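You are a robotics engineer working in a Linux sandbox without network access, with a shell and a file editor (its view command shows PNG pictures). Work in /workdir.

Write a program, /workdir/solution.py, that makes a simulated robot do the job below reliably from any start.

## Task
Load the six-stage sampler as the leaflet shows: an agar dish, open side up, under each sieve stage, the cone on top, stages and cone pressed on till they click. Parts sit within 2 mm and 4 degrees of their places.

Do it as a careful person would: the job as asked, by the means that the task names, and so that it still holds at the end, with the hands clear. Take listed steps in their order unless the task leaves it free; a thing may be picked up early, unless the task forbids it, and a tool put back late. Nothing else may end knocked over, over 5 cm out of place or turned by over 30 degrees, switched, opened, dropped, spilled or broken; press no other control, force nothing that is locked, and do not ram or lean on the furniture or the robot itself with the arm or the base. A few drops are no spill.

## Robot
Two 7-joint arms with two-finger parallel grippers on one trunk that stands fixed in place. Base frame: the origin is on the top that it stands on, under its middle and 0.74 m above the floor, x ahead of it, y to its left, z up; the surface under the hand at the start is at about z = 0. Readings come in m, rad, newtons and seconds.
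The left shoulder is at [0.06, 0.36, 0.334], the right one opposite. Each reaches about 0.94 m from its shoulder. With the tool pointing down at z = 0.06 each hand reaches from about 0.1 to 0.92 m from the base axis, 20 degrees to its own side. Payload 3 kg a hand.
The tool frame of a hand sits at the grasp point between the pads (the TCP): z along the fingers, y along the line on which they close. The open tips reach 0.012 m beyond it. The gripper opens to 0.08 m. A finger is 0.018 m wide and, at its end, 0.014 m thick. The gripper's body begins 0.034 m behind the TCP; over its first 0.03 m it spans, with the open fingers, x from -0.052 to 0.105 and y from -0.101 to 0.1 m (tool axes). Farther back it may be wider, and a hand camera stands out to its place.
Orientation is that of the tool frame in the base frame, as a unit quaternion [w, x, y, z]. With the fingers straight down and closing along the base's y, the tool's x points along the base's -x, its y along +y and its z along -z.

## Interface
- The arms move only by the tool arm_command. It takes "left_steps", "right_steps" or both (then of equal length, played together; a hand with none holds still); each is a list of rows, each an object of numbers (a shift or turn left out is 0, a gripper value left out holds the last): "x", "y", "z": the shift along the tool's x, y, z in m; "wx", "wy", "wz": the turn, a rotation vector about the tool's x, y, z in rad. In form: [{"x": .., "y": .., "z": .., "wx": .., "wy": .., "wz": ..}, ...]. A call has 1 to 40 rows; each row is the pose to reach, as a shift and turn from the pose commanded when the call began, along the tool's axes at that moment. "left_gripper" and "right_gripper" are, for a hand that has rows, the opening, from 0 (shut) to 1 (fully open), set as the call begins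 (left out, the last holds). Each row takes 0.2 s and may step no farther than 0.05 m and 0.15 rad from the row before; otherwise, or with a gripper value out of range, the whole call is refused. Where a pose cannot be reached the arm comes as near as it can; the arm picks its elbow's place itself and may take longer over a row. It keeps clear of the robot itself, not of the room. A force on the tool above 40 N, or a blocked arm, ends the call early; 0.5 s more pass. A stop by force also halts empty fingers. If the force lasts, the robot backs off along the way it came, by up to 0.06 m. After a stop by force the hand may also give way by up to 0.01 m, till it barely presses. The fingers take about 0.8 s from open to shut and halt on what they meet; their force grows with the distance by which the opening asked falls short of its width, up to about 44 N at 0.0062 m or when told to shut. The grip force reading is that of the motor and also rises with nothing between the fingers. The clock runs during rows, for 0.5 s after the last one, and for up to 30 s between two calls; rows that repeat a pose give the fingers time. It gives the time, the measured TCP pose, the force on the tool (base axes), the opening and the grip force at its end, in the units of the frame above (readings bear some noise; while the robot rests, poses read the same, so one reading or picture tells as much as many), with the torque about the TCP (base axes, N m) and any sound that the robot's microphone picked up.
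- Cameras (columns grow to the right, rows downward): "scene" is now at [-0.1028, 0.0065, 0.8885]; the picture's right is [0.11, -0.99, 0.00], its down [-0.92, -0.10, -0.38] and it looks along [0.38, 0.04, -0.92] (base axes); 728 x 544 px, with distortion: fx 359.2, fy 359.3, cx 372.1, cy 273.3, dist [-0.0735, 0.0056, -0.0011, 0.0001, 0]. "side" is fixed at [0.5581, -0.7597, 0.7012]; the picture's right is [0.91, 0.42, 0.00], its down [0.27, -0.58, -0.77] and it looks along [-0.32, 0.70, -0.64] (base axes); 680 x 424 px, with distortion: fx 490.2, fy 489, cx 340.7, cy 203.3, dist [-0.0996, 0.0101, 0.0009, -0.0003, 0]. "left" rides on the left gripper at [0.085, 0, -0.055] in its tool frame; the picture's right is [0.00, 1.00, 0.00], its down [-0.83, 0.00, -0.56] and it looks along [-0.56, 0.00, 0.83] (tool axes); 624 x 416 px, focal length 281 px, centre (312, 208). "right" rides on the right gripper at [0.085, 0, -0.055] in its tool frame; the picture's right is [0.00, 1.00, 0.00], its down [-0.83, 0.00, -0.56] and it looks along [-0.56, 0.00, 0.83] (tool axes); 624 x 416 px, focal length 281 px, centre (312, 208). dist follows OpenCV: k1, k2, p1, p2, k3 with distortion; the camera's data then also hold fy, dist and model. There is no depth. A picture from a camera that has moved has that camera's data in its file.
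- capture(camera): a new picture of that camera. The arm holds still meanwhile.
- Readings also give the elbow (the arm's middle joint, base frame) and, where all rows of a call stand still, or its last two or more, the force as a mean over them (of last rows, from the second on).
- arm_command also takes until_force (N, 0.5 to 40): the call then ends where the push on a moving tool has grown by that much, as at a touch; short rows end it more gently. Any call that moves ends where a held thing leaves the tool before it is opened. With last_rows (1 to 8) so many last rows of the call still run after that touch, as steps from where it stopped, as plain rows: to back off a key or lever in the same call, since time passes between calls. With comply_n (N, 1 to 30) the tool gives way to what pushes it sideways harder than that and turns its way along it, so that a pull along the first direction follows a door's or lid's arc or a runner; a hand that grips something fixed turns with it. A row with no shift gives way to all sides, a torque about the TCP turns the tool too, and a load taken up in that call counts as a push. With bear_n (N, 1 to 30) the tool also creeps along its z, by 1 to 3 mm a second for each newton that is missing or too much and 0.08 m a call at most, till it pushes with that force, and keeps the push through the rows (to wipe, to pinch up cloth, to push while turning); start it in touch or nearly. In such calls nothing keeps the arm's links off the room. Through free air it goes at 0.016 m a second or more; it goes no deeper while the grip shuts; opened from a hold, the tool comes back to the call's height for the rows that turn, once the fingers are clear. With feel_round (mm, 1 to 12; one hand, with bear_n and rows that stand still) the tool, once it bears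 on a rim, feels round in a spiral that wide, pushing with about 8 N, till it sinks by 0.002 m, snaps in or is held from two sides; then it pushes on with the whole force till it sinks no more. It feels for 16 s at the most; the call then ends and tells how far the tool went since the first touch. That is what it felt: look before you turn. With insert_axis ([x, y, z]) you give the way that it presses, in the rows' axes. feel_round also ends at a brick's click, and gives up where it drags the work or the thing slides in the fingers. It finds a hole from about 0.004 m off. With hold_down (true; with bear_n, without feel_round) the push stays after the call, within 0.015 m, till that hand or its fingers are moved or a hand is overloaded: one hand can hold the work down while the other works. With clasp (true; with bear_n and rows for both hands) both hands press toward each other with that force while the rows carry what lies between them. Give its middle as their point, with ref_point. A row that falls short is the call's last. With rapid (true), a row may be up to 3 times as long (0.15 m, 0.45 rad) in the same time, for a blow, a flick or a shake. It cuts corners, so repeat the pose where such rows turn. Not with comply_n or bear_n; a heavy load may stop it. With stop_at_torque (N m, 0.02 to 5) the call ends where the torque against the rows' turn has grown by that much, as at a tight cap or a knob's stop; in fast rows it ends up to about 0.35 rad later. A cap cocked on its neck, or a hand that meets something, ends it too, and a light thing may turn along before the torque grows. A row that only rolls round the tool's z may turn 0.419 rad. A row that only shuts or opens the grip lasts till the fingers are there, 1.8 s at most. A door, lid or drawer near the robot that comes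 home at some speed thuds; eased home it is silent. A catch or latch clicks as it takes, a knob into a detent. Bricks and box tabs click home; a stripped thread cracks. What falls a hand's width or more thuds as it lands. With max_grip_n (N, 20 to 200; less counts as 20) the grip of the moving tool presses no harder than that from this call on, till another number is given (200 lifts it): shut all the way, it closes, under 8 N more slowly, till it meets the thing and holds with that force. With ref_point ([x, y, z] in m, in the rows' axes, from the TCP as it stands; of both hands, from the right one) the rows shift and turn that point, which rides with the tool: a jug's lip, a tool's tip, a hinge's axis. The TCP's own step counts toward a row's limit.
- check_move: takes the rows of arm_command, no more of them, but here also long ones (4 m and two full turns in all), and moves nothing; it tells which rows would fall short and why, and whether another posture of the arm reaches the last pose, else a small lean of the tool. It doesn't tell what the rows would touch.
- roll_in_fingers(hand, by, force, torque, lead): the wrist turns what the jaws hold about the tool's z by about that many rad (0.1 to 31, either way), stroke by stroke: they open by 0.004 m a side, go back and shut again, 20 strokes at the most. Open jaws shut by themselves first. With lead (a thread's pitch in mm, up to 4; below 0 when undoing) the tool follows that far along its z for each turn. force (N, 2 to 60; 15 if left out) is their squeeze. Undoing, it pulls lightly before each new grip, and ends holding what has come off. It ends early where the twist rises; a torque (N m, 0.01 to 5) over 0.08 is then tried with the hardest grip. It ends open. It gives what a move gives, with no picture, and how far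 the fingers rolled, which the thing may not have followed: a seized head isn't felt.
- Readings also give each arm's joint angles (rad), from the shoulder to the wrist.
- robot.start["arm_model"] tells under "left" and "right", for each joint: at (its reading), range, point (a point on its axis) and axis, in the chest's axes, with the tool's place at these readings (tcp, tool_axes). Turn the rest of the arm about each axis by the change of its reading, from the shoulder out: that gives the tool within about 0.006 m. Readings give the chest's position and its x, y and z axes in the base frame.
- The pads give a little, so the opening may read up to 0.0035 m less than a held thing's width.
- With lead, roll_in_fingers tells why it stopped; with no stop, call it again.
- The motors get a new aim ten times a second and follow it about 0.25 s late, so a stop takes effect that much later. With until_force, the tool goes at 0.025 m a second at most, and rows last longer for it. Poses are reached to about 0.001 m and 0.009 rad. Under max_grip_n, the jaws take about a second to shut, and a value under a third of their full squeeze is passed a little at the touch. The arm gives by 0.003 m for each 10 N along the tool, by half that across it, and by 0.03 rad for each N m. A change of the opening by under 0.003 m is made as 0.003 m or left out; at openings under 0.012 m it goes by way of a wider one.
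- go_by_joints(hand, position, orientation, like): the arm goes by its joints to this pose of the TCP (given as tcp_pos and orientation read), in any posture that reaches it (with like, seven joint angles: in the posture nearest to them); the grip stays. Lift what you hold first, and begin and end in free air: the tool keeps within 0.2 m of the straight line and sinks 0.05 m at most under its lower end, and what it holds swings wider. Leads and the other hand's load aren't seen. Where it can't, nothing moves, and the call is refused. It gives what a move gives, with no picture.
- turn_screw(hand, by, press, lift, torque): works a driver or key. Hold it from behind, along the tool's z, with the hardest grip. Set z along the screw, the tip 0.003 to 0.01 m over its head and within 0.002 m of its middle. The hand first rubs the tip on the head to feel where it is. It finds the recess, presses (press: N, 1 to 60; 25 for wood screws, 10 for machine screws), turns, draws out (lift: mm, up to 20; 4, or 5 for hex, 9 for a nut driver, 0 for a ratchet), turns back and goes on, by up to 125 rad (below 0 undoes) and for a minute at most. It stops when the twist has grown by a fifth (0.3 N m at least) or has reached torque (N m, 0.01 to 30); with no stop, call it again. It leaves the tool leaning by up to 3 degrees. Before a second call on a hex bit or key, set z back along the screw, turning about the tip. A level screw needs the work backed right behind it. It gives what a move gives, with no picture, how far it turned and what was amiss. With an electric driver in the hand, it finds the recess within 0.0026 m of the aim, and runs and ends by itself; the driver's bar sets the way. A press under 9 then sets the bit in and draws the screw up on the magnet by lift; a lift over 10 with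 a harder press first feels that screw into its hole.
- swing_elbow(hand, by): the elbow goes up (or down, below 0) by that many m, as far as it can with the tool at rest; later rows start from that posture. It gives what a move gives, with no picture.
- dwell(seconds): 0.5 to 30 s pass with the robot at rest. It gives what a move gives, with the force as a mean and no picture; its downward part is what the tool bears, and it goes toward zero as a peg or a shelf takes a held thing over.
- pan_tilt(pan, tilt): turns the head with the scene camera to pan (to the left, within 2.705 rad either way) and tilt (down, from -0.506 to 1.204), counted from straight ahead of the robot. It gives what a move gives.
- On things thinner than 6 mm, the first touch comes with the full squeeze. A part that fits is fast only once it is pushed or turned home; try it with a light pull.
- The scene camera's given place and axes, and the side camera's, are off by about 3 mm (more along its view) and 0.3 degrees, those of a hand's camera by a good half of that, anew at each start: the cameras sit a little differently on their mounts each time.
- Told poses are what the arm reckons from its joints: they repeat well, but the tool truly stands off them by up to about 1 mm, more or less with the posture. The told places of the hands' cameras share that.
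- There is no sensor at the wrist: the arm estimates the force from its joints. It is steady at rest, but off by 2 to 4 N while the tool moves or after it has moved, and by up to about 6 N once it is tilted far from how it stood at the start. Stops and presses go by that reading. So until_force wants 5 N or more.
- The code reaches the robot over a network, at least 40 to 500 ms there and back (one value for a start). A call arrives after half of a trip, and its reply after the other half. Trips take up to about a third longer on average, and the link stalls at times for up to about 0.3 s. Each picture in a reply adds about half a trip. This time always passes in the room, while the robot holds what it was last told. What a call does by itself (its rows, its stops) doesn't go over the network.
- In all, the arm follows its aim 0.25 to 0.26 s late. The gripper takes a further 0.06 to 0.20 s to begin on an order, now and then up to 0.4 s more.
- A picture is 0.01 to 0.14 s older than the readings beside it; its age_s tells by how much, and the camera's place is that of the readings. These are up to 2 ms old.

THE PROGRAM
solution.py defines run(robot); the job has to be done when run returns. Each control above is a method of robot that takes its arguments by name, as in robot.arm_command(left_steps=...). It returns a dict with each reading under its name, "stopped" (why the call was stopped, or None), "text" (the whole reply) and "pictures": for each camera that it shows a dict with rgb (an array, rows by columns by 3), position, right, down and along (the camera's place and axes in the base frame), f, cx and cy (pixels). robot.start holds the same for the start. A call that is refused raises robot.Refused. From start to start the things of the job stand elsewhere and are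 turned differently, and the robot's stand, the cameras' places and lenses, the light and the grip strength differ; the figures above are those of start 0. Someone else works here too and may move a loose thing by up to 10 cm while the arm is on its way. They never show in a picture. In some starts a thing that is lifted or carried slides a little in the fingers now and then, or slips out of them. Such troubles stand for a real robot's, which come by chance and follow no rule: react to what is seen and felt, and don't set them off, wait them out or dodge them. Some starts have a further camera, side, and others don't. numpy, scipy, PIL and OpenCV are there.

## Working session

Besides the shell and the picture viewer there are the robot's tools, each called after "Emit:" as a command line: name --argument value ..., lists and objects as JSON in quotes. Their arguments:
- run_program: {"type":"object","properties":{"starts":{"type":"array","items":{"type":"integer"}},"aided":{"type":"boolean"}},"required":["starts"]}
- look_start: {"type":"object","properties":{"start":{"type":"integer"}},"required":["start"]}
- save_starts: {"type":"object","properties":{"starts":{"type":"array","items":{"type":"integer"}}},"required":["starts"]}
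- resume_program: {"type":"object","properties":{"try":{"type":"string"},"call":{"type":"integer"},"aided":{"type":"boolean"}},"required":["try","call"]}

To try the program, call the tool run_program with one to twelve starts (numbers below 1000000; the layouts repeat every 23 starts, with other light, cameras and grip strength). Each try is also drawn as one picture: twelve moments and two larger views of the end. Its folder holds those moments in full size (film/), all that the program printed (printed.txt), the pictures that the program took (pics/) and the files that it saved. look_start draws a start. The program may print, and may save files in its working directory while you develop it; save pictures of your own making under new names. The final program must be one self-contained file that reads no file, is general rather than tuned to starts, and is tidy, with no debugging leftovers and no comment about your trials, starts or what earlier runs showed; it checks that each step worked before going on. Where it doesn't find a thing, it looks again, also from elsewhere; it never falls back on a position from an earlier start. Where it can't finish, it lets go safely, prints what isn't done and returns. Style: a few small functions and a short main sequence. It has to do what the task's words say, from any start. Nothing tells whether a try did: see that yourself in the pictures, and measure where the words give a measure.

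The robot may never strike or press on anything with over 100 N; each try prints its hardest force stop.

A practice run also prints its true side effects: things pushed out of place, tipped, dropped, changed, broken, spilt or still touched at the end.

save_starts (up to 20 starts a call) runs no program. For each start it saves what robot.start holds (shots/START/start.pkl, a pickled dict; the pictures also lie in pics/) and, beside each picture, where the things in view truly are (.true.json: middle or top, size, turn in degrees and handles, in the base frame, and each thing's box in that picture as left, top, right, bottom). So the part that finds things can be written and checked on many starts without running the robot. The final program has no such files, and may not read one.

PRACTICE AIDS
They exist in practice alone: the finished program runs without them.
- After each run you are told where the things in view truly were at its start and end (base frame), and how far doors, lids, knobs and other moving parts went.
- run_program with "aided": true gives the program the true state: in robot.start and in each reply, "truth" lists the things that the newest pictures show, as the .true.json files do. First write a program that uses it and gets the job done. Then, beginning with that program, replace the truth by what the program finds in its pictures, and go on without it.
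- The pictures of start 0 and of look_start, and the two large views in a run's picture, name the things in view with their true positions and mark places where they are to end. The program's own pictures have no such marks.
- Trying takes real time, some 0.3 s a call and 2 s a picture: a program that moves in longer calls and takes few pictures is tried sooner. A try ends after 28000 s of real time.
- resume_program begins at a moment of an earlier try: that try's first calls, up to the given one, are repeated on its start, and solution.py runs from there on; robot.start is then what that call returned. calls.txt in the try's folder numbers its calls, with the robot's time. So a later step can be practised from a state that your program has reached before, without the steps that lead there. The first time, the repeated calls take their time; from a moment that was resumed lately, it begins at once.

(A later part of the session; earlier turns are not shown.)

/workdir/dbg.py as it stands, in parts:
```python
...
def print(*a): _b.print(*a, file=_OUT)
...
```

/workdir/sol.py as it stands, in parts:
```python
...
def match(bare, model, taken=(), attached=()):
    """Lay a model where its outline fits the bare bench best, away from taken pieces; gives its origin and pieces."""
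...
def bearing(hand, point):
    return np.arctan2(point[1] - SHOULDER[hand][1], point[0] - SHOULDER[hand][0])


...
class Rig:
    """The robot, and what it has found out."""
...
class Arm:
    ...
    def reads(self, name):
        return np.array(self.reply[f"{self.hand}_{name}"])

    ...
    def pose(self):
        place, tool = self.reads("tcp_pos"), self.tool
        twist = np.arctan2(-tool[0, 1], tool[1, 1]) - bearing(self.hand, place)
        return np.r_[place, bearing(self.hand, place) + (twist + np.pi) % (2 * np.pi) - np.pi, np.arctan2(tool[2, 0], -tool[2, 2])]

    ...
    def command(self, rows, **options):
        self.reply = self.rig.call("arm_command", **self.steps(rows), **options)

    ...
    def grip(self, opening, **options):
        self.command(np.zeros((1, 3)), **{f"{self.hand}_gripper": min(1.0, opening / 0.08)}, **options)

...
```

Emit:
run_program --starts '[5,2,22,1,3,4]' --aided true

```text
start 5: the program ran to its end; ended at 873 s after 648 calls; force stops 0; side effects: none; picture: runs/027_start5/film.png
truly, at the start (base frame, m): small agar dish middle [0.278, 0.319, 0.007], turned -110.0 degrees; small agar dish middle [0.383, -0.008, 0.011], turned 177.0 degrees; small agar dish middle [0.189, 0.07, 0.007], turned 49.0 degrees; small agar dish middle [0.515, 0.044, 0.007], turned -38.0 degrees; small agar dish middle [0.621, -0.028, 0.007], turned 123.0 degrees; small agar dish middle [0.505, -0.033, 0.007], turned -176.0 degrees; sieve stage middle [0.44, 0.406, 0.015], turned -22.0 degrees; sieve stage middle [0.416, 0.09, 0.015], turned 1.0 degrees; sieve stage middle [0.474, 0.569, 0.015], turned 126.0 degrees; sieve stage middle [0.245, 0.619, 0.015], turned 18.0 degrees; sieve stage middle [0.338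, 0.509, 0.015], turned -154.0 degrees; sieve stage middle [0.257, 0.405, 0.015], turned -155.0 degrees; inlet cone middle [0.497, 0.287, 0.026], turned -109.0 degrees; leaflet middle [0.669, 0.293, 0.133], turned -92.0 degrees; dish tray middle [0.35, -0.111, 0.005], turned -98.0 degrees
truly, at the end (base frame, m): small agar dish middle [0.303, 0.192, 0.041], turned -107.0 degrees; small agar dish middle [0.304, 0.193, 0.089], turned 144.0 degrees; small agar dish middle [0.303, 0.192, 0.113], turned 3.0 degrees; small agar dish middle [0.304, 0.192, 0.161], turned 131.0 degrees; small agar dish middle [0.303, 0.192, 0.137], turned 79.0 degrees; sieve stage middle [0.303, 0.192, 0.049], turned -116.0 degrees; sieve stage middle [0.303, 0.192, 0.073], turned 15.0 degrees; sieve stage middle [0.303, 0.192, 0.097], turned 64.0 degrees; sieve stage middle [0.303, 0.192, 0.121], turned -69.0 degrees; sieve stage middle [0.303, 0.192, 0.145], turned 143.0 degrees; sieve stage middle [0.303, 0.192, 0.169], turned 157.0 degrees; inlet cone middle [0.303, 0.192, 0.204], turned -134.0 degrees
plan_room for dish: None
Another try with the black part: it left the fingers.
Another try with the black part: it is not where it was looked for.
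Another try with the dish part: it is not where it was looked for.
Another try with the yellow part: it left the fingers.
Another try with the yellow part: it is not where it was looked for.
plan_room for dish: None
plan_room for dish: None
The sampler is loaded; 7 of its 7 joints have clicked.
END [] 12 [1. 1.]

start 2: the program ran to its end; ended at 1432 s after 1070 calls; force stops 2, the hardest at 45 N; side effects: none; picture: runs/027_start2/film.png
truly, at the start (base frame, m): small agar dish middle [0.101, 0.149, 0.007], turned 157.0 degrees; small agar dish middle [0.386, -0.173, 0.011], turned -48.0 degrees; small agar dish middle [0.308, -0.028, 0.011], turned 156.0 degrees; small agar dish middle [0.316, 0.288, 0.007], turned 159.0 degrees; small agar dish middle [0.424, 0.199, 0.007], turned 163.0 degrees; small agar dish middle [0.125, 0.073, 0.007], turned -37.0 degrees; sieve stage middle [0.259, 0.453, 0.015], turned 29.0 degrees; sieve stage middle [0.128, 0.249, 0.015], turned 98.0 degrees; sieve stage middle [0.222, 0.574, 0.015], turned 114.0 degrees; sieve stage middle [0.376, 0.442, 0.015], turned 131.0 degrees; sieve stage middle [0.34, 0.576, 0.015], turned -73.0 degrees; sieve stage middle [0.213, 0.363, 0.015], turned -96.0 degrees; inlet cone middle [0.428, 0.314, 0.026], turned -96.0 degrees; leaflet middle [0.588, 0.346, 0.133], turned -82.0 degrees
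truly, at the end (base frame, m): small agar dish middle [0.248, 0.165, 0.065], turned 174.0 degrees; small agar dish middle [0.247, 0.166, 0.161], turned -81.0 degrees; small agar dish middle [0.248, 0.166, 0.137], turned -180.0 degrees; small agar dish middle [0.248, 0.166, 0.041], turned 138.0 degrees; small agar dish middle [0.248, 0.166, 0.113], turned 171.0 degrees; small agar dish middle [0.248, 0.166, 0.089], turned -39.0 degrees; sieve stage middle [0.248, 0.166, 0.049], turned -25.0 degrees; sieve stage middle [0.248, 0.167, 0.073], turned 111.0 degrees; sieve stage middle [0.248, 0.167, 0.097], turned 21.0 degrees; sieve stage middle [0.248, 0.167, 0.121], turned 34.0 degrees; sieve stage middle [0.248, 0.167, 0.145], turned -160.0 degrees; sieve stage middle [0.248, 0.167, 0.169], turned -146.0 degrees; inlet cone middle [0.248, 0.167, 0.204], turned -135.0 degrees; leaflet middle [0.588, 0.346, 0.133], turned -82.0 degrees
plan_room for purple: purple
seen_hold SLID [-0.38 -0.55  3.29]
The sampler is loaded; 6 of its 7 joints have clicked.
END [] 13 [1. 2.]

start 22: the program ran to its end; ended at 759 s after 562 calls; force stops 0; side effects: none; picture: runs/027_start22/film.png
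truly, at the start (base frame, m): small agar dish middle [0.311, -0.048, 0.007], turned 123.0 degrees; small agar dish middle [0.25, -0.433, 0.007], turned 133.0 degrees; small agar dish middle [0.503, -0.081, 0.007], turned 89.0 degrees; small agar dish middle [0.377, 0.078, 0.007], turned -172.0 degrees; small agar dish middle [0.06, -0.084, 0.007], turned 117.0 degrees; small agar dish middle [0.312, -0.159, 0.011], turned -81.0 degrees; sieve stage middle [0.283, 0.115, 0.015], turned 19.0 degrees; sieve stage middle [0.215, 0.376, 0.015], turned 82.0 degrees; sieve stage middle [0.327, 0.203, 0.015], turned -172.0 degrees; sieve stage middle [0.37, 0.299, 0.015], turned -119.0 degrees; sieve stage middle [0.089, 0.119, 0.015], turned -160.0 degrees; sieve stage middle [0.22, 0.288, 0.015], turned -34.0 degrees; inlet cone middle [0.06, 0.224, 0.026], turned 30.0 degrees; leaflet middle [0.544, 0.188, 0.133], turned -84.0 degrees; dish tray middle [0.268, -0.23, 0.005], turned -87.0 degrees
truly, at the end (base frame, m): small agar dish middle [0.186, 0.021, 0.041], turned 163.0 degrees; small agar dish middle [0.186, 0.021, 0.161], turned -112.0 degrees; small agar dish middle [0.186, 0.021, 0.137], turned -146.0 degrees; small agar dish middle [0.186, 0.021, 0.089], turned -146.0 degrees; small agar dish middle [0.186, 0.022, 0.065], turned 95.0 degrees; small agar dish middle [0.187, 0.021, 0.113], turned -14.0 degrees; sieve stage middle [0.186, 0.021, 0.049], turned -5.0 degrees; sieve stage middle [0.186, 0.021, 0.073], turned -27.0 degrees; sieve stage middle [0.186, 0.021, 0.097], turned 149.0 degrees; sieve stage middle [0.186, 0.021, 0.121], turned -177.0 degrees; sieve stage middle [0.186, 0.021, 0.145], turned -147.0 degrees; sieve stage middle [0.186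, 0.021, 0.169], turned -99.0 degrees; inlet cone middle [0.186, 0.021, 0.205], turned 41.0 degrees
Another try with the dish part: it left the fingers.
Another try with the dish part: it is not where it was looked for.
The sampler is loaded; 7 of its 7 joints have clicked.
END [('c', 1, 0)] 13 [1. 1.]

start 1: the program ran to its end; ended at 1483 s after 967 calls; force stops 5, the hardest at 51 N; side effects: none; picture: runs/027_start1/film.png
truly, at the start (base frame, m): small agar dish middle [0.359, -0.075, 0.007], turned -112.0 degrees; small agar dish middle [0.429, -0.252, 0.007], turned 160.0 degrees; small agar dish middle [0.534, -0.135, 0.007], turned -92.0 degrees; small agar dish middle [0.322, -0.277, 0.011], turned 78.0 degrees; small agar dish middle [0.278, -0.163, 0.011], turned -140.0 degrees; small agar dish middle [0.107, -0.164, 0.007], turned -3.0 degrees; sieve stage middle [0.435, 0.358, 0.015], turned -111.0 degrees; sieve stage middle [0.14, 0.113, 0.015], turned 175.0 degrees; sieve stage middle [0.265, 0.188, 0.015], turned -152.0 degrees; sieve stage middle [0.359, 0.043, 0.015], turned 118.0 degrees; sieve stage middle [0.302, 0.332, 0.015], turned -179.0 degrees; inlet cone middle [0.392, 0.222, 0.026], turned -9.0 degrees; leaflet middle [0.597, 0.178, 0.133], turned -91.0 degrees; dish tray middle [0.294, -0.256, 0.005], turned -95.0 degrees
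truly, at the end (base frame, m): small agar dish middle [0.247, 0.004, 0.041], turned -55.0 degrees; small agar dish middle [0.248, 0.003, 0.138], turned 114.0 degrees; small agar dish middle [0.248, 0.003, 0.162], turned -64.0 degrees; small agar dish middle [0.248, 0.004, 0.113], turned 141.0 degrees; small agar dish middle [0.248, 0.004, 0.065], turned -27.0 degrees; small agar dish middle [0.248, 0.004, 0.089], turned -6.0 degrees; sieve stage middle [0.248, 0.004, 0.049], turned -164.0 degrees; sieve stage middle [0.248, 0.004, 0.073], turned 167.0 degrees; sieve stage middle [0.248, 0.004, 0.097], turned 67.0 degrees; sieve stage middle [0.248, 0.004, 0.122], turned -159.0 degrees; sieve stage middle [0.248, 0.004, 0.146], turned 127.0 degrees; sieve stage middle [0.248, 0.004, 0.17], turned 127.0 degrees; inlet cone middle [0.248, 0.004, 0.205], turned -48.0 degrees
Another try with the dish part: it left the fingers.
Another try with the dish part: it is not where it was looked for.
seen_hold SLID [1.61 1.1  3.2 ]
Another try with the cone part: it left the fingers.
Another try with the cone part: it is not where it was looked for.
The sampler is loaded; 3 of its 7 joints have clicked.
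END [('d', 1, 0), ('d', 1, 0), ('t', 1, 0), ('t', 1, 0), ('t', 1, 0), ('c', 1, 0)] 13 [1. 1.]

start 3: the program ran to its end; ended at 754 s after 564 calls; force stops 0; side effects: none; picture: runs/027_start3/film.png
truly, at the start (base frame, m): small agar dish middle [0.328, -0.077, 0.007], turned -72.0 degrees; small agar dish middle [0.513, -0.245, 0.007], turned 5.0 degrees; small agar dish middle [0.186, -0.107, 0.007], turned -125.0 degrees; small agar dish middle [0.399, -0.262, 0.011], turned 174.0 degrees; small agar dish middle [0.482, -0.136, 0.007], turned 109.0 degrees; small agar dish middle [0.325, -0.315, 0.011], turned 22.0 degrees; sieve stage middle [0.399, 0.361, 0.015], turned 116.0 degrees; sieve stage middle [0.216, 0.141, 0.015], turned -165.0 degrees; sieve stage middle [0.207, 0.287, 0.015], turned 161.0 degrees; sieve stage middle [0.426, 0.224, 0.015], turned 146.0 degrees; sieve stage middle [0.432, 0.082, 0.015], turned 170.0 degrees; sieve stage middle [0.303, 0.227, 0.015], turned -67.0 degrees; inlet cone middle [0.512, 0.045, 0.026], turned 107.0 degrees; leaflet middle [0.672, 0.071, 0.133], turned -92.0 degrees
truly, at the end (base frame, m): small agar dish middle [0.303, 0.003, 0.041], turned -29.0 degrees; small agar dish middle [0.303, 0.004, 0.161], turned -56.0 degrees; small agar dish middle [0.302, 0.003, 0.065], turned -105.0 degrees; small agar dish middle [0.303, 0.003, 0.113], turned 146.0 degrees; small agar dish middle [0.303, 0.002, 0.089], turned 146.0 degrees; small agar dish middle [0.302, 0.002, 0.137], turned 85.0 degrees; sieve stage middle [0.303, 0.003, 0.049], turned 60.0 degrees; sieve stage middle [0.303, 0.003, 0.073], turned 178.0 degrees; sieve stage middle [0.303, 0.003, 0.097],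 turned 97.0 degrees; sieve stage middle [0.303, 0.003, 0.121], turned 117.0 degrees; sieve stage middle [0.303, 0.003, 0.145], turned 117.0 degrees; sieve stage middle [0.303, 0.003, 0.169], turned -94.0 degrees; inlet cone middle [0.303, 0.003, 0.204], turned 86.0 degrees; dish tray middle [0.359, -0.255, 0.005], turned -93.0 degrees
Another try with the green part: it left the fingers.
Another try with the green part: it is not where it was looked for.
The sampler is loaded; 7 of its 7 joints have clicked.
END [] 13 [1. 2.]

start 4: the program ran to its end; ended at 219 s after 166 calls; force stops 0; side effects: none; picture: runs/027_start4/film.png
truly, at the start (base frame, m): small agar dish middle [0.344, 0.149, 0.007], turned -119.0 degrees; small agar dish middle [0.391, -0.258, 0.011], turned 69.0 degrees; small agar dish middle [0.122, -0.227, 0.007], turned 107.0 degrees; small agar dish middle [0.414, 0.081, 0.007], turned -11.0 degrees; small agar dish middle [0.472, -0.256, 0.011], turned -83.0 degrees; small agar dish middle [0.371, -0.075, 0.007], turned 157.0 degrees; sieve stage middle [0.447, 0.43, 0.015], turned -78.0 degrees; sieve stage middle [0.202, 0.047, 0.015], turned -59.0 degrees; sieve stage middle [0.197, 0.282, 0.015], turned -34.0 degrees; sieve stage middle [0.322, 0.423, 0.015], turned -55.0 degrees; sieve stage middle [0.315, 0.237, 0.015], turned -24.0 degrees; sieve stage middle [0.261, 0.137, 0.015], turned -76.0 degrees; inlet cone middle [0.41, 0.272, 0.026], turned -91.0 degrees; leaflet middle [0.638, 0.245, 0.133], turned -88.0 degrees; dish tray middle [0.404, -0.272, 0.005], turned -103.0 degrees
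truly, at the end (base frame, m): small agar dish middle [0.344, 0.149, 0.007], turned -119.0 degrees; small agar dish middle [0.391, -0.258, 0.011], turned 69.0 degrees; small agar dish middle [0.122, -0.227, 0.007], turned 107.0 degrees; small agar dish middle [0.414, 0.081, 0.007], turned -11.0 degrees; small agar dish middle [0.472, -0.256, 0.011], turned -83.0 degrees; small agar dish middle [0.301, 0.018, 0.041], turned -178.0 degrees; sieve stage middle [0.506, 0.371, 0.015], turned -68.0 degrees; sieve stage middle [0.202, 0.047, 0.015], turned -59.0 degrees; sieve stage middle [0.197, 0.282, 0.015], turned -34.0 degrees; sieve stage middle [0.322, 0.423, 0.015], turned -55.0 degrees; sieve stage middle [0.315, 0.237, 0.015], turned -24.0 degrees; sieve stage middle [0.261, 0.137, 0.015], turned -76.0 degrees; inlet cone middle [0.41, 0.272, 0.026], turned -91.0 degrees; dish tray middle [0.404, -0.272, 0.005], turned -103.0 degrees
Another try with the black part: it left the fingers.
Another try with the black part: it is not where it was looked for.
Not loaded: black, dish, purple, dish, blue, dish, green, dish, yellow, dish, red, cone; it is nowhere to be seen standing upright.
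END [('d', -10, 0), ('d', -6, 0), ('d', -10, 0), ('d', -10, 0), ('d', -6, 0), ('t', -10, 180), ('t', -10, 0), ('t', -10, 0), ('t', -10, 0), ('t', -10,
```

```bash
cd /workdir && cat > lg.py <<'EOF'
import sys,re
# compact view of a log: calls as n:z/Fx,Fy,Fz
d=sys.argv[1]; lo=int(sys.argv[2]) if len(sys.argv)>2 else 0; hi=int(sys.argv[3]) if len(sys.argv)>3 else 1e9; only=len(sys.argv)>4
out=[]; n=0
for l in open(f'runs/{d}/log.txt'):
    m=re.match(r'\s+c(\d+) t([\d.]+) (\w+) \[(.*?)\] F\[(.*?)\] o(\S+) q3 \S+ (.*)\| (.*)',l)
    if m:
        n=int(m[1]); p=[float(x) for x in m[4].split()]; F=[round(float(x)) for x in m[5].split()]
        if lo<=n<=hi and (not only or m[8].strip() or m[7].strip()): out.append(f"{n}:{p[2]:.1f}/{F[0]},{F[1]},{F[2]}"+(f"<{m[8].strip()}>" if m[8].strip() else '')+('!' if m[7].strip() else ''))
    elif lo<=n<=hi and not l.startswith('  '): out.append('\n'+l.strip()[:75]+'\n')
print(' '.join(out).replace('\n \n','\n'))
EOF
python lg.py 027_start2 0 9999 s | cut -c1-900; echo ------; python lg.py 027_start1 0 9999 s | cut -c1-900
```

```text
calibrate left mount [-4.06  0.4   3.53] axis [247.62 166.03   0.  ]
calibrate right mount [-0.55 -1.79 -0.15] axis [247.67 166.49   0.  ]
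plan_move dish [315.08 287.84   0.  ] left twist 0.75 lean 0.3 to [247.62 1
plan_move dish [422.73 197.87   0.  ] right twist -0.15 lean 0.15 to [247.6
plan_move dish [107.4  156.79   0.  ] left twist -0.30 lean 0.6 to [247.62 
plan_move dish [131.93  80.25   0.  ] left twist 1.35 lean 0.3 to [247.62 1
plan_move yellow [338.43 575.43   0.  ] left twist -0.00 lean 0.3 to [247.6
plan_move blue [222.32 571.74   0.  ] left twist -0.00 lean 0.3 to [247.62 
plan_move dish [ 384.06 -173.09    4.  ] right twist 1.20 lean 0.3 to [247.
plan_move purple [125.12 248.92   0.  ] NONE
plan_move purple [125.12 248.92   0.  ] left twist -0.00 lean 0.92 to [247.
plan_move purple [125.12 248.92   0.  ] left twist -0.00 lean 0.92 to [180.
plan_room for purple: purple
plan_move dish [315.26 287.69   0.  ] left twist 0.75 lean 0.3 to [247.62 1
plan_move dish [422.82 197.68   0.  ] right twist -0.15 lean 0.15 to [247.6
plan_move dish [107.55 156.3    0.  ] left twist -0.30 lean 0.6 to [247.62 
plan_move yellow [338.48 575.4    0.  ] left twist -0.00 lean 0.3 to [247.6
plan_move dish [131.86  80.22   0.  ] left twist 1.35 lean 0.3 to [247.62 1
plan_move dish [ 383.98 -172.72    4.  ] right twist 1.20 lean 0.45 to [247
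plan_move blue [221.19 572.23   0.  ] left twist -0.00 lean 0.3 to [247.62 
plan_move purple [179.29 696.96   0.  ] left twist -0.00 lean 0.3 to [247.6
plan_move dish [306.06 -27.4    4.  ] left twist -0.30 lean 0.3 to [247.62 
plan_move red [212.13 362.1    0.  ] left twist -0.00 lean 0.82 to [247.62 
plan_move cone [428.02 310.31   0.  ] left twist -0.00 lean 0.15 to [247.62
plan_move green [374.06 441.25   0.  ] left twist -0.00 lean 0.3 to [247.62
plan_move black [259.23 451.65   0.  ] left twist -0.00 lean 0.45 to [247.6
plan_move dish [315.4  287.79   0.  ] left twist 0.15 lean 0.3 to [247.62 1
 188:55.2/-1,2,1! 
plan_move black [259.18 451.76   0.  ] left twist -0.15 lean 0.45 to [247.6
 220:53.8/-1,5,16<snap> 
plan_move dish [107.48 156.28   0.  ] right twist -0.60 lean 0.15 to [247.6
plan_move purple [179.5  697.36   0.  ] left twist -0.00 lean 0.3 to [247.6
 287:78.5/-1,1,1! 291:77.3/-1,6,18<snap> 
plan_move dish [132.09  80.28   0.  ] right twist -0.15 lean 0.45 to [247.6
plan_move blue [221.42 572.59   0.  ] left twist -0.15 lean 0.3 to [247.62 
 352:103.0/-1,2,0! 356:101.6/-4,4,19<snap> 
plan_move dish [422.2  197.82   0.  ] right twist 0.00 lean 0.0 to [247.67 
plan_move green [374.26 441.08   0.  ] left twist 0.60 lean 0.3 to [247.62 
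 418:127.2/-3,2,2! 423:126.1/-5,3,20<snap> 
plan_move dish [307.11 -27.46   4.  ] left twist -0.30 lean 0.3 to [247.62 
plan_move yellow [338.33 575.37   0.  ] left twist -0.00 lean 0.3 to [247.6
 496:152.8/-2,1,-1! 498:151.5/-1,1,0<pop, pop> 499:151.3/-3,1,8<snap> 502:149.9/-4,4,18<snap> 506:146.1/-3,1,2<pop>! 515:145.5/-5,3,13<snap> 516:145.4/-4,6,21<pop> 521:144.4/-3,1,14<snap> 533:144.5/-5,5,28<pop> 536:144.5/-2,1,15<snap> 547:144.7/-5,6,23<pop> 553:145.4/-1,1,5<snap> 563:144.3/-2,5,19<pop> 565:144.3/-6,3,26<snap> 567:144.1/-3,6,28<pop> 569:144.2/-4,1,18<snap> 570:144.2/0,0,11<pop> 577:145.2/-3,4,14<snap> 585:144.3/-2,-2,10<pop> 594:145.4/-5,0,15<snap> 602:144.4/-1,0,11<pop> 606:146.9/-1,0,-4<snap> 613:144.3/-4,7,21<pop> 615:144.4/-6,2,30<snap> 629:144.6/-1,4,1<pop>! 631:146.4/-2,1,-3<snap> 637:144.4/-4,7,20<pop> 638:144.5/-4,6,22<snap> 644:144.4/-2,0,13<pop> 
plan_move dish [ 384.42 -174.42    4.  ] right twist 1.20 lean 0.3 to [247.
plan_move red [211.69 362.37   0.  ] left twist -0.00 lean 0.82 to [247.62 
seen_hold SLID [-0.38 -0.55  3.29]
 708:175.1/-5,2,16<snap> 711:174.2/-3,3,30<snap> 723:174.1/-4,2,25<pop> 725:172.3/-3,2,30<pop, snap> 726:172.2/-3,2,29<snap> 
plan_move cone [426.73 313.46   0.  ] left twist -0.00 lean 0.15 to [247.62
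 887:228.1/-2,2,4! 892:225.4/-2,5,16<snap> 896:225.3/-3,3,31<snap> 903:225.2/0,1,2<pop> 936:225.0/-2,0,25<snap> 937:224.9/0,2,20<pop> 952:225.1/-2,4,27<snap> 957:225.2/0,0,8<pop> 987:225.0/-4,3,24<snap> 991:225.0/-1,2,7<pop> 1002:225.1/-4,1,25<snap> 1003:225.0/-4,1,25<pop> 1019:225.0/-3,2,31<snap> 1022:225.0/0,0,19<pop> 1038:225.0/-2,4,27<snap> 1043:225.1/-1,0,6<pop> 1055:224.9/-2,4,25<snap> 1059:224.9/-1,0,9<pop> 
The sampler is loaded; 6 of its 7 joints have clicked.
END [] 13 [1. 2.]

------

calibrate left mount [-0.24 -1.4   0.35] axis [248.08   4.47   0.  ]
calibrate right mount [-0.68  0.9  -0.27] axis [248.08   4.99   0.  ]
plan_move dish [ 427.41 -252.51    0.  ] left twist 0.75 lean 0.0 to [248.0
plan_move dish [ 534.19 -134.64    0.  ] right twist 0.15 lean 0.0 to [248.
plan_move dish [358.2  -74.98   0.  ] left twist -0.60 lean 0.45 to [248.08
plan_move dish [ 105.38 -164.08    0.  ] left twist 0.45 lean 0.15 to [248.
plan_move dish [ 322.3 -277.2    4. ] right twist -0.30 lean 0.3 to [248.08
plan_move yellow [359.26  40.84   0.  ] right twist 0.00 lean 0.3 to [248.0
plan_move dish [ 277.45 -163.59    4.  ] right twist 0.75 lean 0.3 to [248.
plan_move blue [210.05 448.97   0.  ] left twist -0.00 lean 0.72 to [248.08
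plan_move purple [140.3  111.07   0.  ] right twist -0.15 lean 0.15 to [248
plan_move green [264.68 185.02   0.  ] right twist 0.00 lean 0.0 to [248.08
plan_move red [302.22 331.37   0.  ] left twist -0.00 lean 0.45 to [248.08 
plan_move cone [392.35 221.37   0.  ] left twist -0.00 lean 0.15 to [248.08
plan_move black [433.32 358.34   0.  ] left twist -0.00 lean 0.15 to [248.0
plan_move dish [358.27 -74.89   0.  ] left twist -0.60 lean 0.15 to [248.08
plan_move black [432.94 358.39   0.  ] left twist 0.15 lean 0.15 to [248.08
 127:54.3/0,-1,0! 132:52.5/0,4,18<snap> 
plan_move dish [ 277.46 -163.33    4.  ] right twist 0.74 lean 0.92 to [248
 162:144.3/1,3,2! 
Another try with the dish part: it left the fingers.
plan_move dish [248.08   4.73  60.  ] right twist 0.00 lean 0.0 to [248.08 
Another try with the dish part: it is not where it was looked for.
plan_move dish [367.47 -96.1    0.  ] left twist -0.60 lean 0.0 to [248.08 
plan_move purple [140.93 111.05   0.  ] right twist -0.15 lean 0.15 to [248
 243:81.5/0,0,3! 247:80.2/0,0,2! 254:76.8/-1,0,18<snap> 
plan_move dish [ 105.57 -163.78    0.  ] left twist 0.45 lean 0.15 to [248.
plan_move blue [209.97 448.87   0.  ] left twist -0.00 lean 0.72 to [248.08
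 323:105.0/0,-1,-1! 330:101.1/0,2,20<snap> 
plan_move dish [ 322.2  -277.25    4.  ] right twist -0.30 lean 0.3 to [248
plan_move green [264.83 184.93   0.  ] right twist 0.00 lean 0.0 to [248.08
 387:127.7/-1,0,4! 394:127.5/0,-1,1! 400:129.3/1,1,1! 405:125.5/1,2,2! 410:123.8/3,-2,18<snap> 
plan_move dish [ 426.77 -252.65    0.  ] left twist 0.75 lean 0.0 to [248.0
plan_move yellow [359.11  40.98   0.  ] right twist 0.00 lean 0.0 to [248.0
 481:151.0/0,1,3! 488:147.1/0,-2,17<snap, pop, pop> 489:147.0/-1,0,19<snap, snap> 
plan_move dish [ 534.46 -134.67    0.  ] right twist 0.15 lean 0.0 to [248.
plan_move red [302.19 331.39   0.  ] left twist -0.00 lean 0.45 to [248.08 
seen_hold SLID [1.61 1.1  3.2 ]
 550:179.2/1,-1,1! 553:178.9/0,0,11<pop> 555:177.7/-1,1,16<snap> 572:175.8/1,8,24<pop, pop, pop> 573:175.6/-1,2,17<snap, snap, snap> 578:174.4/0,1,26<snap> 580:174.2/2,-2,17<pop> 590:174.3/2,1,12<pop, pop, pop> 591:174.4/3,2,16<snap, snap> 592:173.8/1,2,18<pop, pop> 596:174.1/-1,0,6! 604:174.2/0,3,10<snap> 606:174.0/0,2,16<snap> 607:173.2/-1,2,18<pop, pop> 609:174.1/-1,0,3! 617:174.0/0,2,10<snap> 618:173.7/0,2,15<snap> 619:172.8/-1,3,17<pop, pop> 624:173.0/0,0,23<snap, snap, snap> 637:172.8/0,2,15<pop, pop, pop> 638:173.0/-1,2,20<snap, snap, snap> 641:172.7/-2,4,31<pop, pop, pop> 642:174.3/0,0,2<snap, snap> 688:172.9/2,0,16<pop, pop, snap> 689:173.1/0,1,22<snap, snap> 691:173.0/-1,2,31<pop> 705:172.8/1,0,16<pop, pop> 706:173.0/0,3,20<snap, snap> 707:172.8/0,3,26<pop, pop> 708:172.8/0,2,28<snap> 709:172.7/-1,4,34<pop> 710:174.1/2,-1,5<snap, snap>! 
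plan_move cone [392.13 221.43   0.  ] left twist -0.00 lean 0.15 to [248.08
 735:153.2/0,0,0! 
Another try with the cone part: it left the fingers.
plan_move cone [248.08   4.73 180.  ] left twist -0.00 lean 0.0 to [248.08 
Another try with the cone part: it is not where it was looked for.
plan_move cone [375.18 163.76   0.  ] left twist -0.00 lean 0.15 to [248.08
 773:229.0/1,-1,1! 779:226.3/0,0,16<snap> 782:225.4/-1,3,25<pop, pop, pop, snap> 783:225.1/0,5,31<snap, pop, snap> 784:225.4/0,2,25<pop> 785:225.5/2,-1,23<snap, snap, snap> 797:225.4/0,1,14<pop, pop, pop> 799:225.2/0,2,21<snap> 800:225.2/0,2,22<pop> 802:226.5/0,0,3<snap>! 811:226.4/1,1,13<snap> 813:225.3/-1,1,17<snap, pop> 854:225.1/0,0,19<pop, snap> 855:225.2/0,1,21<snap> 863:225.5/2,-3,6<pop> 935:225.2/1,2,21<pop, pop> 936:225.3/0,1,26<snap, snap> 957:226.5/2,-2,2<pop, pop>! 
The sampler is loaded; 3 of its 7 joints have clicked.
END [('d', 1, 0), ('d', 1, 0), ('t', 1, 0), ('t', 1, 0), ('t', 1, 0), ('c',
```

```bash
cd /workdir && cat runs/026_start22/log.txt; echo; python lg.py 027_start2 490 560 | cut -c1-2500;  python lg.py 027_start1 545 645 | cut -c1-3000; sed -n '495,499p' runs/027_start2/calls.txt | cut -c1-400
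```

```text
x [0.2,-0.3,0.1]F[0,-1,14] [0.6,-0.3,0.1]F[-2,0,14] [0.4,-0.3,0.1]F[-1,0,14] [0.2,-0.1,0.1]F[0,-1,14] [-0.1,-0.2,0.1]F[2,0,14] [-0.7,-0.2,0.4]F[4,0,13] [-0.2,-0.1,0.3]F[3,0,12] [0.0,0.0,0.1]F[0,-1,13] 
y [0.1,0.4,0.2]F[0,-2,12] [0.3,1.3,0.4]F[0,-3,12] [-0.2,0.4,0.2]F[1,-2,12] [0.1,0.1,0.1]F[0,-2,12] [0.3,0.0,0.3]F[-1,1,14] [0.0,-0.2,0.3]F[1,2,14] [0.2,0.1,0.3]F[0,0,13] [0.2,0.1,0.3]F[0,0,13] 
wx [0.2,0.0,0.3]F[0,-1,13] [0.0,0.4,0.1]F[0,0,13] [-0.1,-0.1,0.1]F[-1,-1,13] 
wy [0.1,0.2,0.1]F[2,-2,12] [-0.7,-0.1,0.2]F[0,0,13] [0.1,0.2,0.1]F[1,0,13] 
wz [0.1,0.2,0.1]F[2,0,14] [-0.1,0.2,0.1]F[0,-1,13] [0.0,0.3,0.1]F[-1,-2,14] =0
496:152.8/-2,1,-1! 498:151.5/-1,1,0<pop, pop> 499:151.3/-3,1,8<snap> 500:151.1/-3,1,11 501:151.2/-3,3,15 502:149.9/-4,4,18<snap> 503:149.8/-5,3,21 504:146.9/-2,2,16 505:146.9/-4,3,20 506:146.1/-3,1,2<pop>! 512:145.9/-3,3,6 513:145.8/-4,4,9 514:145.7/-3,4,12 515:145.5/-5,3,13<snap> 516:145.4/-4,6,21<pop> 517:145.4/-6,5,23 518:145.3/-6,6,29 519:144.4/-7,4,26 520:144.4/-1,4,19 521:144.4/-3,1,14<snap> 522:144.5/-2,-1,8 528:145.4/-2,4,9 529:145.4/-4,2,13 530:145.2/-3,2,16 531:145.0/-4,5,22 532:144.6/-4,5,24 533:144.5/-5,5,28<pop> 534:144.5/-5,4,28 535:144.5/0,1,18 536:144.5/-2,1,15<snap> 537:144.6/-1,-1,8 542:145.6/-3,2,6 543:145.4/-4,3,9 544:145.2/-3,3,12 545:145.1/-3,2,15 546:144.9/-4,4,21 547:144.7/-5,6,23<pop> 548:144.6/-5,7,31 549:144.5/-4,6,25 550:144.4/-2,3,20 551:143.8/-3,0,13 552:144.1/-1,1,8 553:145.4/-1,1,5<snap> 560:145.4/-4,4,9
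550:179.2/1,-1,1! 552:178.8/-1,1,8 553:178.9/0,0,11<pop> 554:178.8/-1,1,14 555:177.7/-1,1,16<snap> 556:177.7/-1,2,19 557:177.2/-2,2,22 558:176.8/-2,3,27 559:176.4/1,2,28 560:176.0/2,2,26 561:176.0/0,-1,21 562:176.0/3,-2,14 563:176.0/1,-2,10 570:176.8/0,-2,7 571:176.6/0,-1,10 572:175.8/1,8,24<pop, pop, pop> 573:175.6/-1,2,17<snap, snap, snap> 574:175.6/2,0,19 575:175.6/-1,0,22 576:175.4/0,3,28 577:174.8/0,2,29 578:174.4/0,1,26<snap> 579:174.3/0,0,24 580:174.2/2,-2,17<pop> 581:174.2/2,-2,12 582:174.4/1,-3,7 589:175.0/0,0,10 590:174.3/2,1,12<pop, pop, pop> 591:174.4/3,2,16<snap, snap> 592:173.8/1,2,18<pop, pop> 593:173.3/2,3,22 594:173.1/0,3,27 595:173.1/2,2,27 596:174.1/-1,0,6! 604:174.2/0,3,10<snap> 605:174.1/0,1,13 606:174.0/0,2,16<snap> 607:173.2/-1,2,18<pop, pop> 608:173.2/0,3,21 609:174.1/-1,0,3! 616:174.1/1,1,8 617:174.0/0,2,10<snap> 618:173.7/0,2,15<snap> 619:172.8/-1,3,17<pop, pop> 620:172.8/-1,3,21 621:172.8/1,2,23 622:172.8/1,3,29 623:172.8/2,3,28 624:173.0/0,0,23<snap, snap, snap> 625:173.0/1,-2,16 626:173.0/2,-3,10 635:173.9/1,1,9 636:173.5/0,2,13 637:172.8/0,2,15<pop, pop, pop> 638:173.0/-1,2,20<snap, snap, snap> 639:173.0/0,1,22 640:173.0/-1,2,25 641:172.7/-2,4,31<pop, pop, pop> 642:174.3/0,0,2<snap, snap>
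495 595.7 s arm_command
496 597.5 s arm_command
497 598.9 s arm_command
498 600.5 s arm_command
499 601.8 s arm_command
```

```bash
cd /workdir && cat > exph.py <<'EOF'

np.set_printoptions(precision=1, suppress=True, linewidth=200)
class X:
    def __init__(s, robot, hand):
        s.rig = Rig(robot); s.a = s.rig.arms[hand == 'right']; s.out = []
        s.a.command(np.zeros((2, 6))); s.zero()
    def zero(s):
        s.p0 = s.a.reads('tcp_pos'); s.R0 = s.a.tool; s.w0 = np.r_[s.a.reads('wrist_force'), s.a.reads('torque')]
        s.out.append(f"zero {s.p0*1000} yaw,lean {s.a.pose[3]:.2f} {s.a.pose[4]:.2f} bearing {bearing(s.a.hand, s.p0):.2f} w0 {s.w0.round(2).tolist()}")
    @property
    def w(s): return np.r_[s.a.reads('wrist_force'), s.a.reads('torque')] - s.w0
    @property
    def d(s): return np.r_[s.a.reads('tcp_pos') - s.p0, Rotation.from_matrix(s.a.tool @ s.R0.T).as_rotvec()]
    def go(s, v, n=4, rest=0, **k):
        v = np.r_[v, np.zeros(6 - len(v))]
        s.a.command(np.outer(np.r_[np.arange(1, n + 1) / n, np.ones(rest)], np.r_[v[:3] @ s.a.tool, v[3:] @ s.a.tool]), **k)
        s.note(v); return s.w
    def note(s, v=np.zeros(6)):
        d, w, r = s.d * 1000, s.w, s.a.reply
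        f = lambda x, p: ','.join(f'{u:.{p}f}' for u in x)
        s.out.append(f"u{f(v[:3]*1000,1)}|{f(v[3:5]*1000,0)} d{f(d[:3],1)}|{f(d[3:],0)} F{f(w[:3],0)} T{f(w[3:5]*100,0)} {r.get('heard') or ''}{'!' if r['stopped'] else ''}")
    def end(s): open('log.txt', 'w').write('\n'.join(s.out) + f'\n={s.rig.clicks}')
EOF
cat > exp6.py <<'EOF'
def run(robot):
    x = X(robot, 'left')
    try:
        for k in range(14):
            w = x.go([0, 0, -0.0008])
            if w[2] > 22: break
        for k in range(k + 1): w = x.go([0, 0, 0.0008])
    finally: x.end()
EOF
cat sol.py exph.py exp6.py > solution.py
```

```text
(no output)
```

Emit:
resume_program --try "027_start2" --call 496

```text
start 2: the program ran to its end; ended at 635 s after 27 calls; force stops 0; side effects: as stage2 is still touched; picture: runs/028_start2/film.png
truly, at the start (base frame, m): small agar dish middle [0.101, 0.149, 0.007], turned 157.0 degrees; small agar dish middle [0.386, -0.173, 0.011], turned -48.0 degrees; small agar dish middle [0.308, -0.028, 0.011], turned 156.0 degrees; small agar dish middle [0.316, 0.288, 0.007], turned 159.0 degrees; small agar dish middle [0.424, 0.199, 0.007], turned 163.0 degrees; small agar dish middle [0.125, 0.073, 0.007], turned -37.0 degrees; sieve stage middle [0.259, 0.453, 0.015], turned 29.0 degrees; sieve stage middle [0.128, 0.249, 0.015], turned 98.0 degrees; sieve stage middle [0.222, 0.574, 0.015], turned 114.0 degrees; sieve stage middle [0.376, 0.442, 0.015], turned 131.0 degrees; sieve stage middle [0.34, 0.576, 0.015], turned -73.0 degrees; sieve stage middle [0.213, 0.363, 0.015], turned -96.0 degrees; inlet cone middle [0.428, 0.314, 0.026], turned -96.0 degrees; leaflet middle [0.588, 0.346, 0.133], turned -82.0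 degrees
truly, at the end (base frame, m): small agar dish middle [0.248, 0.166, 0.069], turned 176.0 degrees; small agar dish middle [0.386, -0.173, 0.011], turned -48.0 degrees; small agar dish middle [0.248, 0.165, 0.141], turned -176.0 degrees; small agar dish middle [0.248, 0.166, 0.041], turned 138.0 degrees; small agar dish middle [0.248, 0.166, 0.117], turned 176.0 degrees; small agar dish middle [0.248, 0.166, 0.093], turned -38.0 degrees; sieve stage middle [0.248, 0.167, 0.053], turned -24.0 degrees; sieve stage middle [0.248, 0.166, 0.077], turned 112.0 degrees; sieve stage middle [0.248, 0.166, 0.101], turned 24.0 degrees; sieve stage middle [0.248, 0.166, 0.125], turned 37.0 degrees; sieve stage middle [0.248, 0.165, 0.149], turned -157.0 degrees; sieve stage middle [0.213, 0.363, 0.015], turned -96.0 degrees; inlet cone middle [0.428, 0.314, 0.026], turned -96.0 degrees; dish tray middle [0.346, -0.095, 0.005], turned -83.0 degrees; leaflet middle [0.588, 0.346, 0.133], turned -82.0 degrees
```

```bash
cd /workdir && cat runs/028*/log.txt
```

```text
zero [248.2 165.4 152.6] yaw,lean -0.80 0.30 bearing -0.80 w0 [-1.9, 1.3, -1.3, 0.01, -0.34, -0.19]
u0.0,0.0,-0.8|0,0 d0.0,0.0,0.0|0,0,0 F0,-0,0 T-1,-1 
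u0.0,0.0,-0.8|0,0 d0.1,0.2,-0.9|0,0,0 F0,0,0 T0,-5 
u0.0,0.0,-0.8|0,0 d0.2,0.0,-1.2|-1,-2,-0 F0,0,3 T-11,-7 
u0.0,0.0,-0.8|0,0 d0.3,0.0,-1.2|-1,-2,-0 F-0,1,4 T-11,-7 
u0.0,0.0,-0.8|0,0 d0.2,0.1,-1.6|-1,-2,-0 F-1,1,7 T-10,-9 
u0.0,0.0,-0.8|0,0 d0.7,-0.4,-1.7|0,-4,-1 F-0,1,10 T-6,-6 pop
u0.0,0.0,-0.8|0,0 d0.2,0.0,-2.1|-2,-5,-0 F-1,2,10 T-17,-19 
u0.0,0.0,-0.8|0,0 d0.4,-0.4,-2.1|-2,-5,-0 F-2,3,13 T-28,-18 
u0.0,0.0,-0.8|0,0 d0.0,-0.2,-2.2|-2,-4,-0 F-2,3,16 T-21,-12 
u0.0,0.0,-0.8|0,0 d-0.1,-0.1,-2.4|1,-2,-3 F-3,4,20 T-11,-2 
u0.0,0.0,-0.8|0,0 d0.0,-0.3,-2.3|0,-2,-7 F-3,4,20 T-10,9 
u0.0,0.0,-0.8|0,0 d0.4,0.1,-3.4|0,-2,-9 F-5,3,22 T-14,9 snap
u0.0,0.0,-0.8|0,0 d0.2,-0.8,-3.4|0,-2,-9 F-3,4,24 T-21,13 
u0.0,0.0,0.8|0,0 d0.4,-0.5,-3.4|-1,1,-9 F-5,3,22 T-31,10 
u0.0,0.0,0.8|0,0 d0.0,-0.4,-3.5|-3,-5,-8 F-2,2,18 T-28,6 
u0.0,0.0,0.8|0,0 d0.4,-0.7,-3.4|1,0,-9 F-3,2,17 T-23,22 
u0.0,0.0,0.8|0,0 d0.4,-0.7,-3.4|0,-2,-9 F-3,2,17 T-23,20 
u0.0,0.0,0.8|0,0 d-0.1,-0.4,-3.5|-3,-3,-8 F-0,1,12 T-29,2 
u0.0,0.0,0.8|0,0 d0.2,-0.6,-3.4|0,-2,-9 F-1,1,10 T-28,9 
u0.0,0.0,0.8|0,0 d0.2,-0.3,-3.5|-3,-0,-9 F-1,-1,6 T-33,10 
u0.0,0.0,0.8|0,0 d0.2,-0.4,-3.4|-3,-0,-9 F0,-1,2 T-32,8 
u0.0,0.0,0.8|0,0 d0.1,-0.6,-3.3|2,-2,-9 F0,-2,-0 T-40,-8 
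u0.0,0.0,0.8|0,0 d0.1,-0.6,-3.3|3,-1,-8 F0,-2,-1 T-38,-6 
u0.0,0.0,0.8|0,0 d0.0,-0.4,-2.1|5,-1,-8 F1,-2,-1 T-32,0 
u0.0,0.0,0.8|0,0 d0.1,-0.5,-1.3|5,-1,-8 F0,-2,-1 T-33,-10 
u0.0,0.0,0.8|0,0 d0.0,-0.5,0.0|5,-1,-8 F0,-1,-2 T-30,-9 
=0
```

```bash
cd /workdir && cat > exp6.py <<'EOF'
def run(robot):
    x = X(robot, 'left')
    try:
        x.a.grip(0.066); x.go([0, 0, -0.025], 8, 2); x.zero(); x.a.grip(0, max_grip_n=200); x.note()
        for u in ((1, 0), (-1, 0), (0, 1), (0, -1)):
            u = np.array(u) * 0.0006
            for k in range(14):
                w = x.go([*u, 0], 3)
                if x.a.reply.get('heard') or np.hypot(*w[:2]) > 14: break
            if x.a.reply.get('heard'):
                x.go([0, 0, 0], 1, 14); x.go(-x.d[:3], 6, 14); x.go([0, 0, 0], 1, 14)
                if x.rig.clicks < 0: break
            else: x.go([*(-u * (k + 1)), 0], 12)
    finally: x.end()
EOF
cat sol.py exph.py exp6.py > solution.py
```

```text
(no output)
```

Emit:
resume_program --try "027_start2" --call 496

```text
start 2: the program ran to its end; ended at 621 s after 12 calls; force stops 0; side effects: as stage3 is still touched; as stage2 is still touched; picture: runs/029_start2/film.png
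truly, at the start (base frame, m): small agar dish middle [0.101, 0.149, 0.007], turned 157.0 degrees; small agar dish middle [0.386, -0.173, 0.011], turned -48.0 degrees; small agar dish middle [0.308, -0.028, 0.011], turned 156.0 degrees; small agar dish middle [0.316, 0.288, 0.007], turned 159.0 degrees; small agar dish middle [0.424, 0.199, 0.007], turned 163.0 degrees; small agar dish middle [0.125, 0.073, 0.007], turned -37.0 degrees; sieve stage middle [0.259, 0.453, 0.015], turned 29.0 degrees; sieve stage middle [0.128, 0.249, 0.015], turned 98.0 degrees; sieve stage middle [0.222, 0.574, 0.015], turned 114.0 degrees; sieve stage middle [0.376, 0.442, 0.015], turned 131.0 degrees; sieve stage middle [0.34, 0.576, 0.015], turned -73.0 degrees; sieve stage middle [0.213, 0.363, 0.015], turned -96.0 degrees; inlet cone middle [0.428, 0.314, 0.026], turned -96.0 degrees; leaflet middle [0.588, 0.346, 0.133], turned -82.0 degrees
truly, at the end (base frame, m): small agar dish middle [0.386, -0.173, 0.011], turned -48.0 degrees; sieve stage middle [0.248, 0.167, 0.049], turned -24.0 degrees; sieve stage middle [0.248, 0.167, 0.073], turned 112.0 degrees; sieve stage middle [0.248, 0.167, 0.097], turned 23.0 degrees; sieve stage middle [0.248, 0.167, 0.121], turned 36.0 degrees; sieve stage middle [0.248, 0.166, 0.146], turned -155.0 degrees; sieve stage middle [0.213, 0.363, 0.015], turned -96.0 degrees; inlet cone middle [0.428, 0.314, 0.026], turned -96.0 degrees; dish tray middle [0.346, -0.095, 0.005], turned -83.0 degrees; leaflet middle [0.588, 0.346, 0.133], turned -82.0 degrees
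```

```bash
cd /workdir && cat runs/029*/log.txt
```

```text
zero [248.2 165.4 152.6] yaw,lean -0.80 0.30 bearing -0.80 w0 [-1.9, 1.3, -1.3, 0.01, -0.34, -0.19]
u0.0,0.0,-25.0|0,0 d1.3,-1.6,-21.4|-4,-7,-9 F0,-1,9 T-31,-16 
zero [249.5 163.8 131.2] yaw,lean -0.81 0.29 bearing -0.80 w0 [-1.6, 0.6, 7.8, -0.3, -0.5, -0.16]
u0.0,0.0,0.0|0,0 d0.2,0.2,0.0|1,-5,4 F0,-1,-1 T18,6 
u0.6,0.0,0.0|0,0 d0.2,0.0,0.0|4,-4,6 F-0,1,-0 T15,3 
u0.6,0.0,0.0|0,0 d0.6,0.1,0.1|1,-3,4 F-2,1,0 T12,3 
u0.6,0.0,0.0|0,0 d0.8,0.0,0.1|1,-3,4 F-2,0,0 T13,4 
u0.6,0.0,0.0|0,0 d0.8,0.0,0.1|1,-3,4 F-4,0,1 T13,3 
u0.6,0.0,0.0|0,0 d1.9,0.2,0.3|0,-0,4 F-5,-1,1 T9,10 pop
u0.0,0.0,0.0|0,0 d2.2,0.2,0.0|1,-3,4 F-4,0,0 T9,-17 
u-2.2,-0.2,-0.0|0,0 d0.8,-0.1,-0.1|3,-6,5 F1,3,-0 T21,-26 
u0.0,0.0,0.0|0,0 d0.8,-0.1,-0.1|3,-6,5 F1,3,-0 T20,-26 
=-1
```

```bash
cd /workdir && sed -n '208,222p' runs/027_start2/calls.txt | tr '\n' ';'; python lg.py 027_start2 210 226; cat > exp6.py <<'EOF'
def run(robot):
    x = X(robot, 'left')
    try:
        for k in range(6):
            if x.go([0, 0, -0.0008])[2] > 2: break
        x.out.append('lateral')
        for k in range(8):
            if abs(x.go([0.0007, 0, 0], 3)[0]) > 6: break
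        for k in range(14):
            if x.go([-0.0007, 0, 0], 3)[0] > 6: break
        x.out.append('press at wall')
        for k in range(10):
            if x.go([-0.0003, 0.0003, -0.0015])[2] > 24: break
        x.out.append('pull')
        for k in range(24):
            x.go([0.0002, -0.0002, 0.0015 if x.w[2] > 0 else 0.001])
            if 'pop' in str(x.a.reply.get('heard')) or x.d[2] > 0.001: break
    finally: x.end()
EOF
cat sol.py exph.py exp6.py > solution.py
```

```text
208 211.6 s arm_command;209 212.3 s arm_command;210 213.8 s arm_command;211 214.8 s arm_command;212 214.9 s check_move;213 217.5 s arm_command;214 219.0 s go_by_joints;215 219.1 s capture;216 221.9 s arm_command;217 223.5 s arm_command;218 224.9 s arm_command;219 226.3 s arm_command;220 227.7 s arm_command;221 228.5 s arm_command;222 229.8 s arm_command;210:19.8/-1,2,-1 218:55.0/-2,4,9 219:54.9/-3,2,12 220:53.8/-1,5,16<snap> 221:53.8/-1,5,16 222:53.8/1,3,8 
plan_move dish [107.48 156.28   0.  ] right twist -0.60 lean 0.15 to [247.6
```

Emit:
resume_program --try "027_start2" --call 215

```text
start 2: the program ran to its end; ended at 291 s after 55 calls; force stops 0; side effects: as stage6 is still touched; picture: runs/030_start2/film.png
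truly, at the start (base frame, m): small agar dish middle [0.101, 0.149, 0.007], turned 157.0 degrees; small agar dish middle [0.386, -0.173, 0.011], turned -48.0 degrees; small agar dish middle [0.308, -0.028, 0.011], turned 156.0 degrees; small agar dish middle [0.316, 0.288, 0.007], turned 159.0 degrees; small agar dish middle [0.424, 0.199, 0.007], turned 163.0 degrees; small agar dish middle [0.125, 0.073, 0.007], turned -37.0 degrees; sieve stage middle [0.259, 0.453, 0.015], turned 29.0 degrees; sieve stage middle [0.128, 0.249, 0.015], turned 98.0 degrees; sieve stage middle [0.222, 0.574, 0.015], turned 114.0 degrees; sieve stage middle [0.376, 0.442, 0.015], turned 131.0 degrees; sieve stage middle [0.34, 0.576, 0.015], turned -73.0 degrees; sieve stage middle [0.213, 0.363, 0.015], turned -96.0 degrees; inlet cone middle [0.428, 0.314, 0.026], turned -96.0 degrees; leaflet middle [0.588, 0.346, 0.133], turned -82.0 degrees
truly, at the end (base frame, m): small agar dish middle [0.101, 0.149, 0.007], turned 157.0 degrees; small agar dish middle [0.386, -0.173, 0.011], turned -48.0 degrees; small agar dish middle [0.308, -0.028, 0.011], turned 156.0 degrees; small agar dish middle [0.248, 0.166, 0.041], turned 138.0 degrees; small agar dish middle [0.424, 0.199, 0.007], turned 163.0 degrees; small agar dish middle [0.125, 0.073, 0.007], turned -37.0 degrees; sieve stage middle [0.247, 0.166, 0.11], turned -24.0 degrees; sieve stage middle [0.18, 0.7, 0.015], turned -131.0 degrees; sieve stage middle [0.222, 0.574, 0.015], turned 114.0 degrees; sieve stage middle [0.376, 0.442, 0.015], turned 131.0 degrees; sieve stage middle [0.34, 0.576, 0.015], turned -73.0 degrees; sieve stage middle [0.213, 0.363, 0.015], turned -96.0 degrees; inlet cone middle [0.428,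 0.314, 0.026], turned -96.0 degrees; dish tray middle [0.346, -0.095, 0.005], turned -83.0 degrees; leaflet middle [0.588, 0.346, 0.133], turned -82.0 degrees
```

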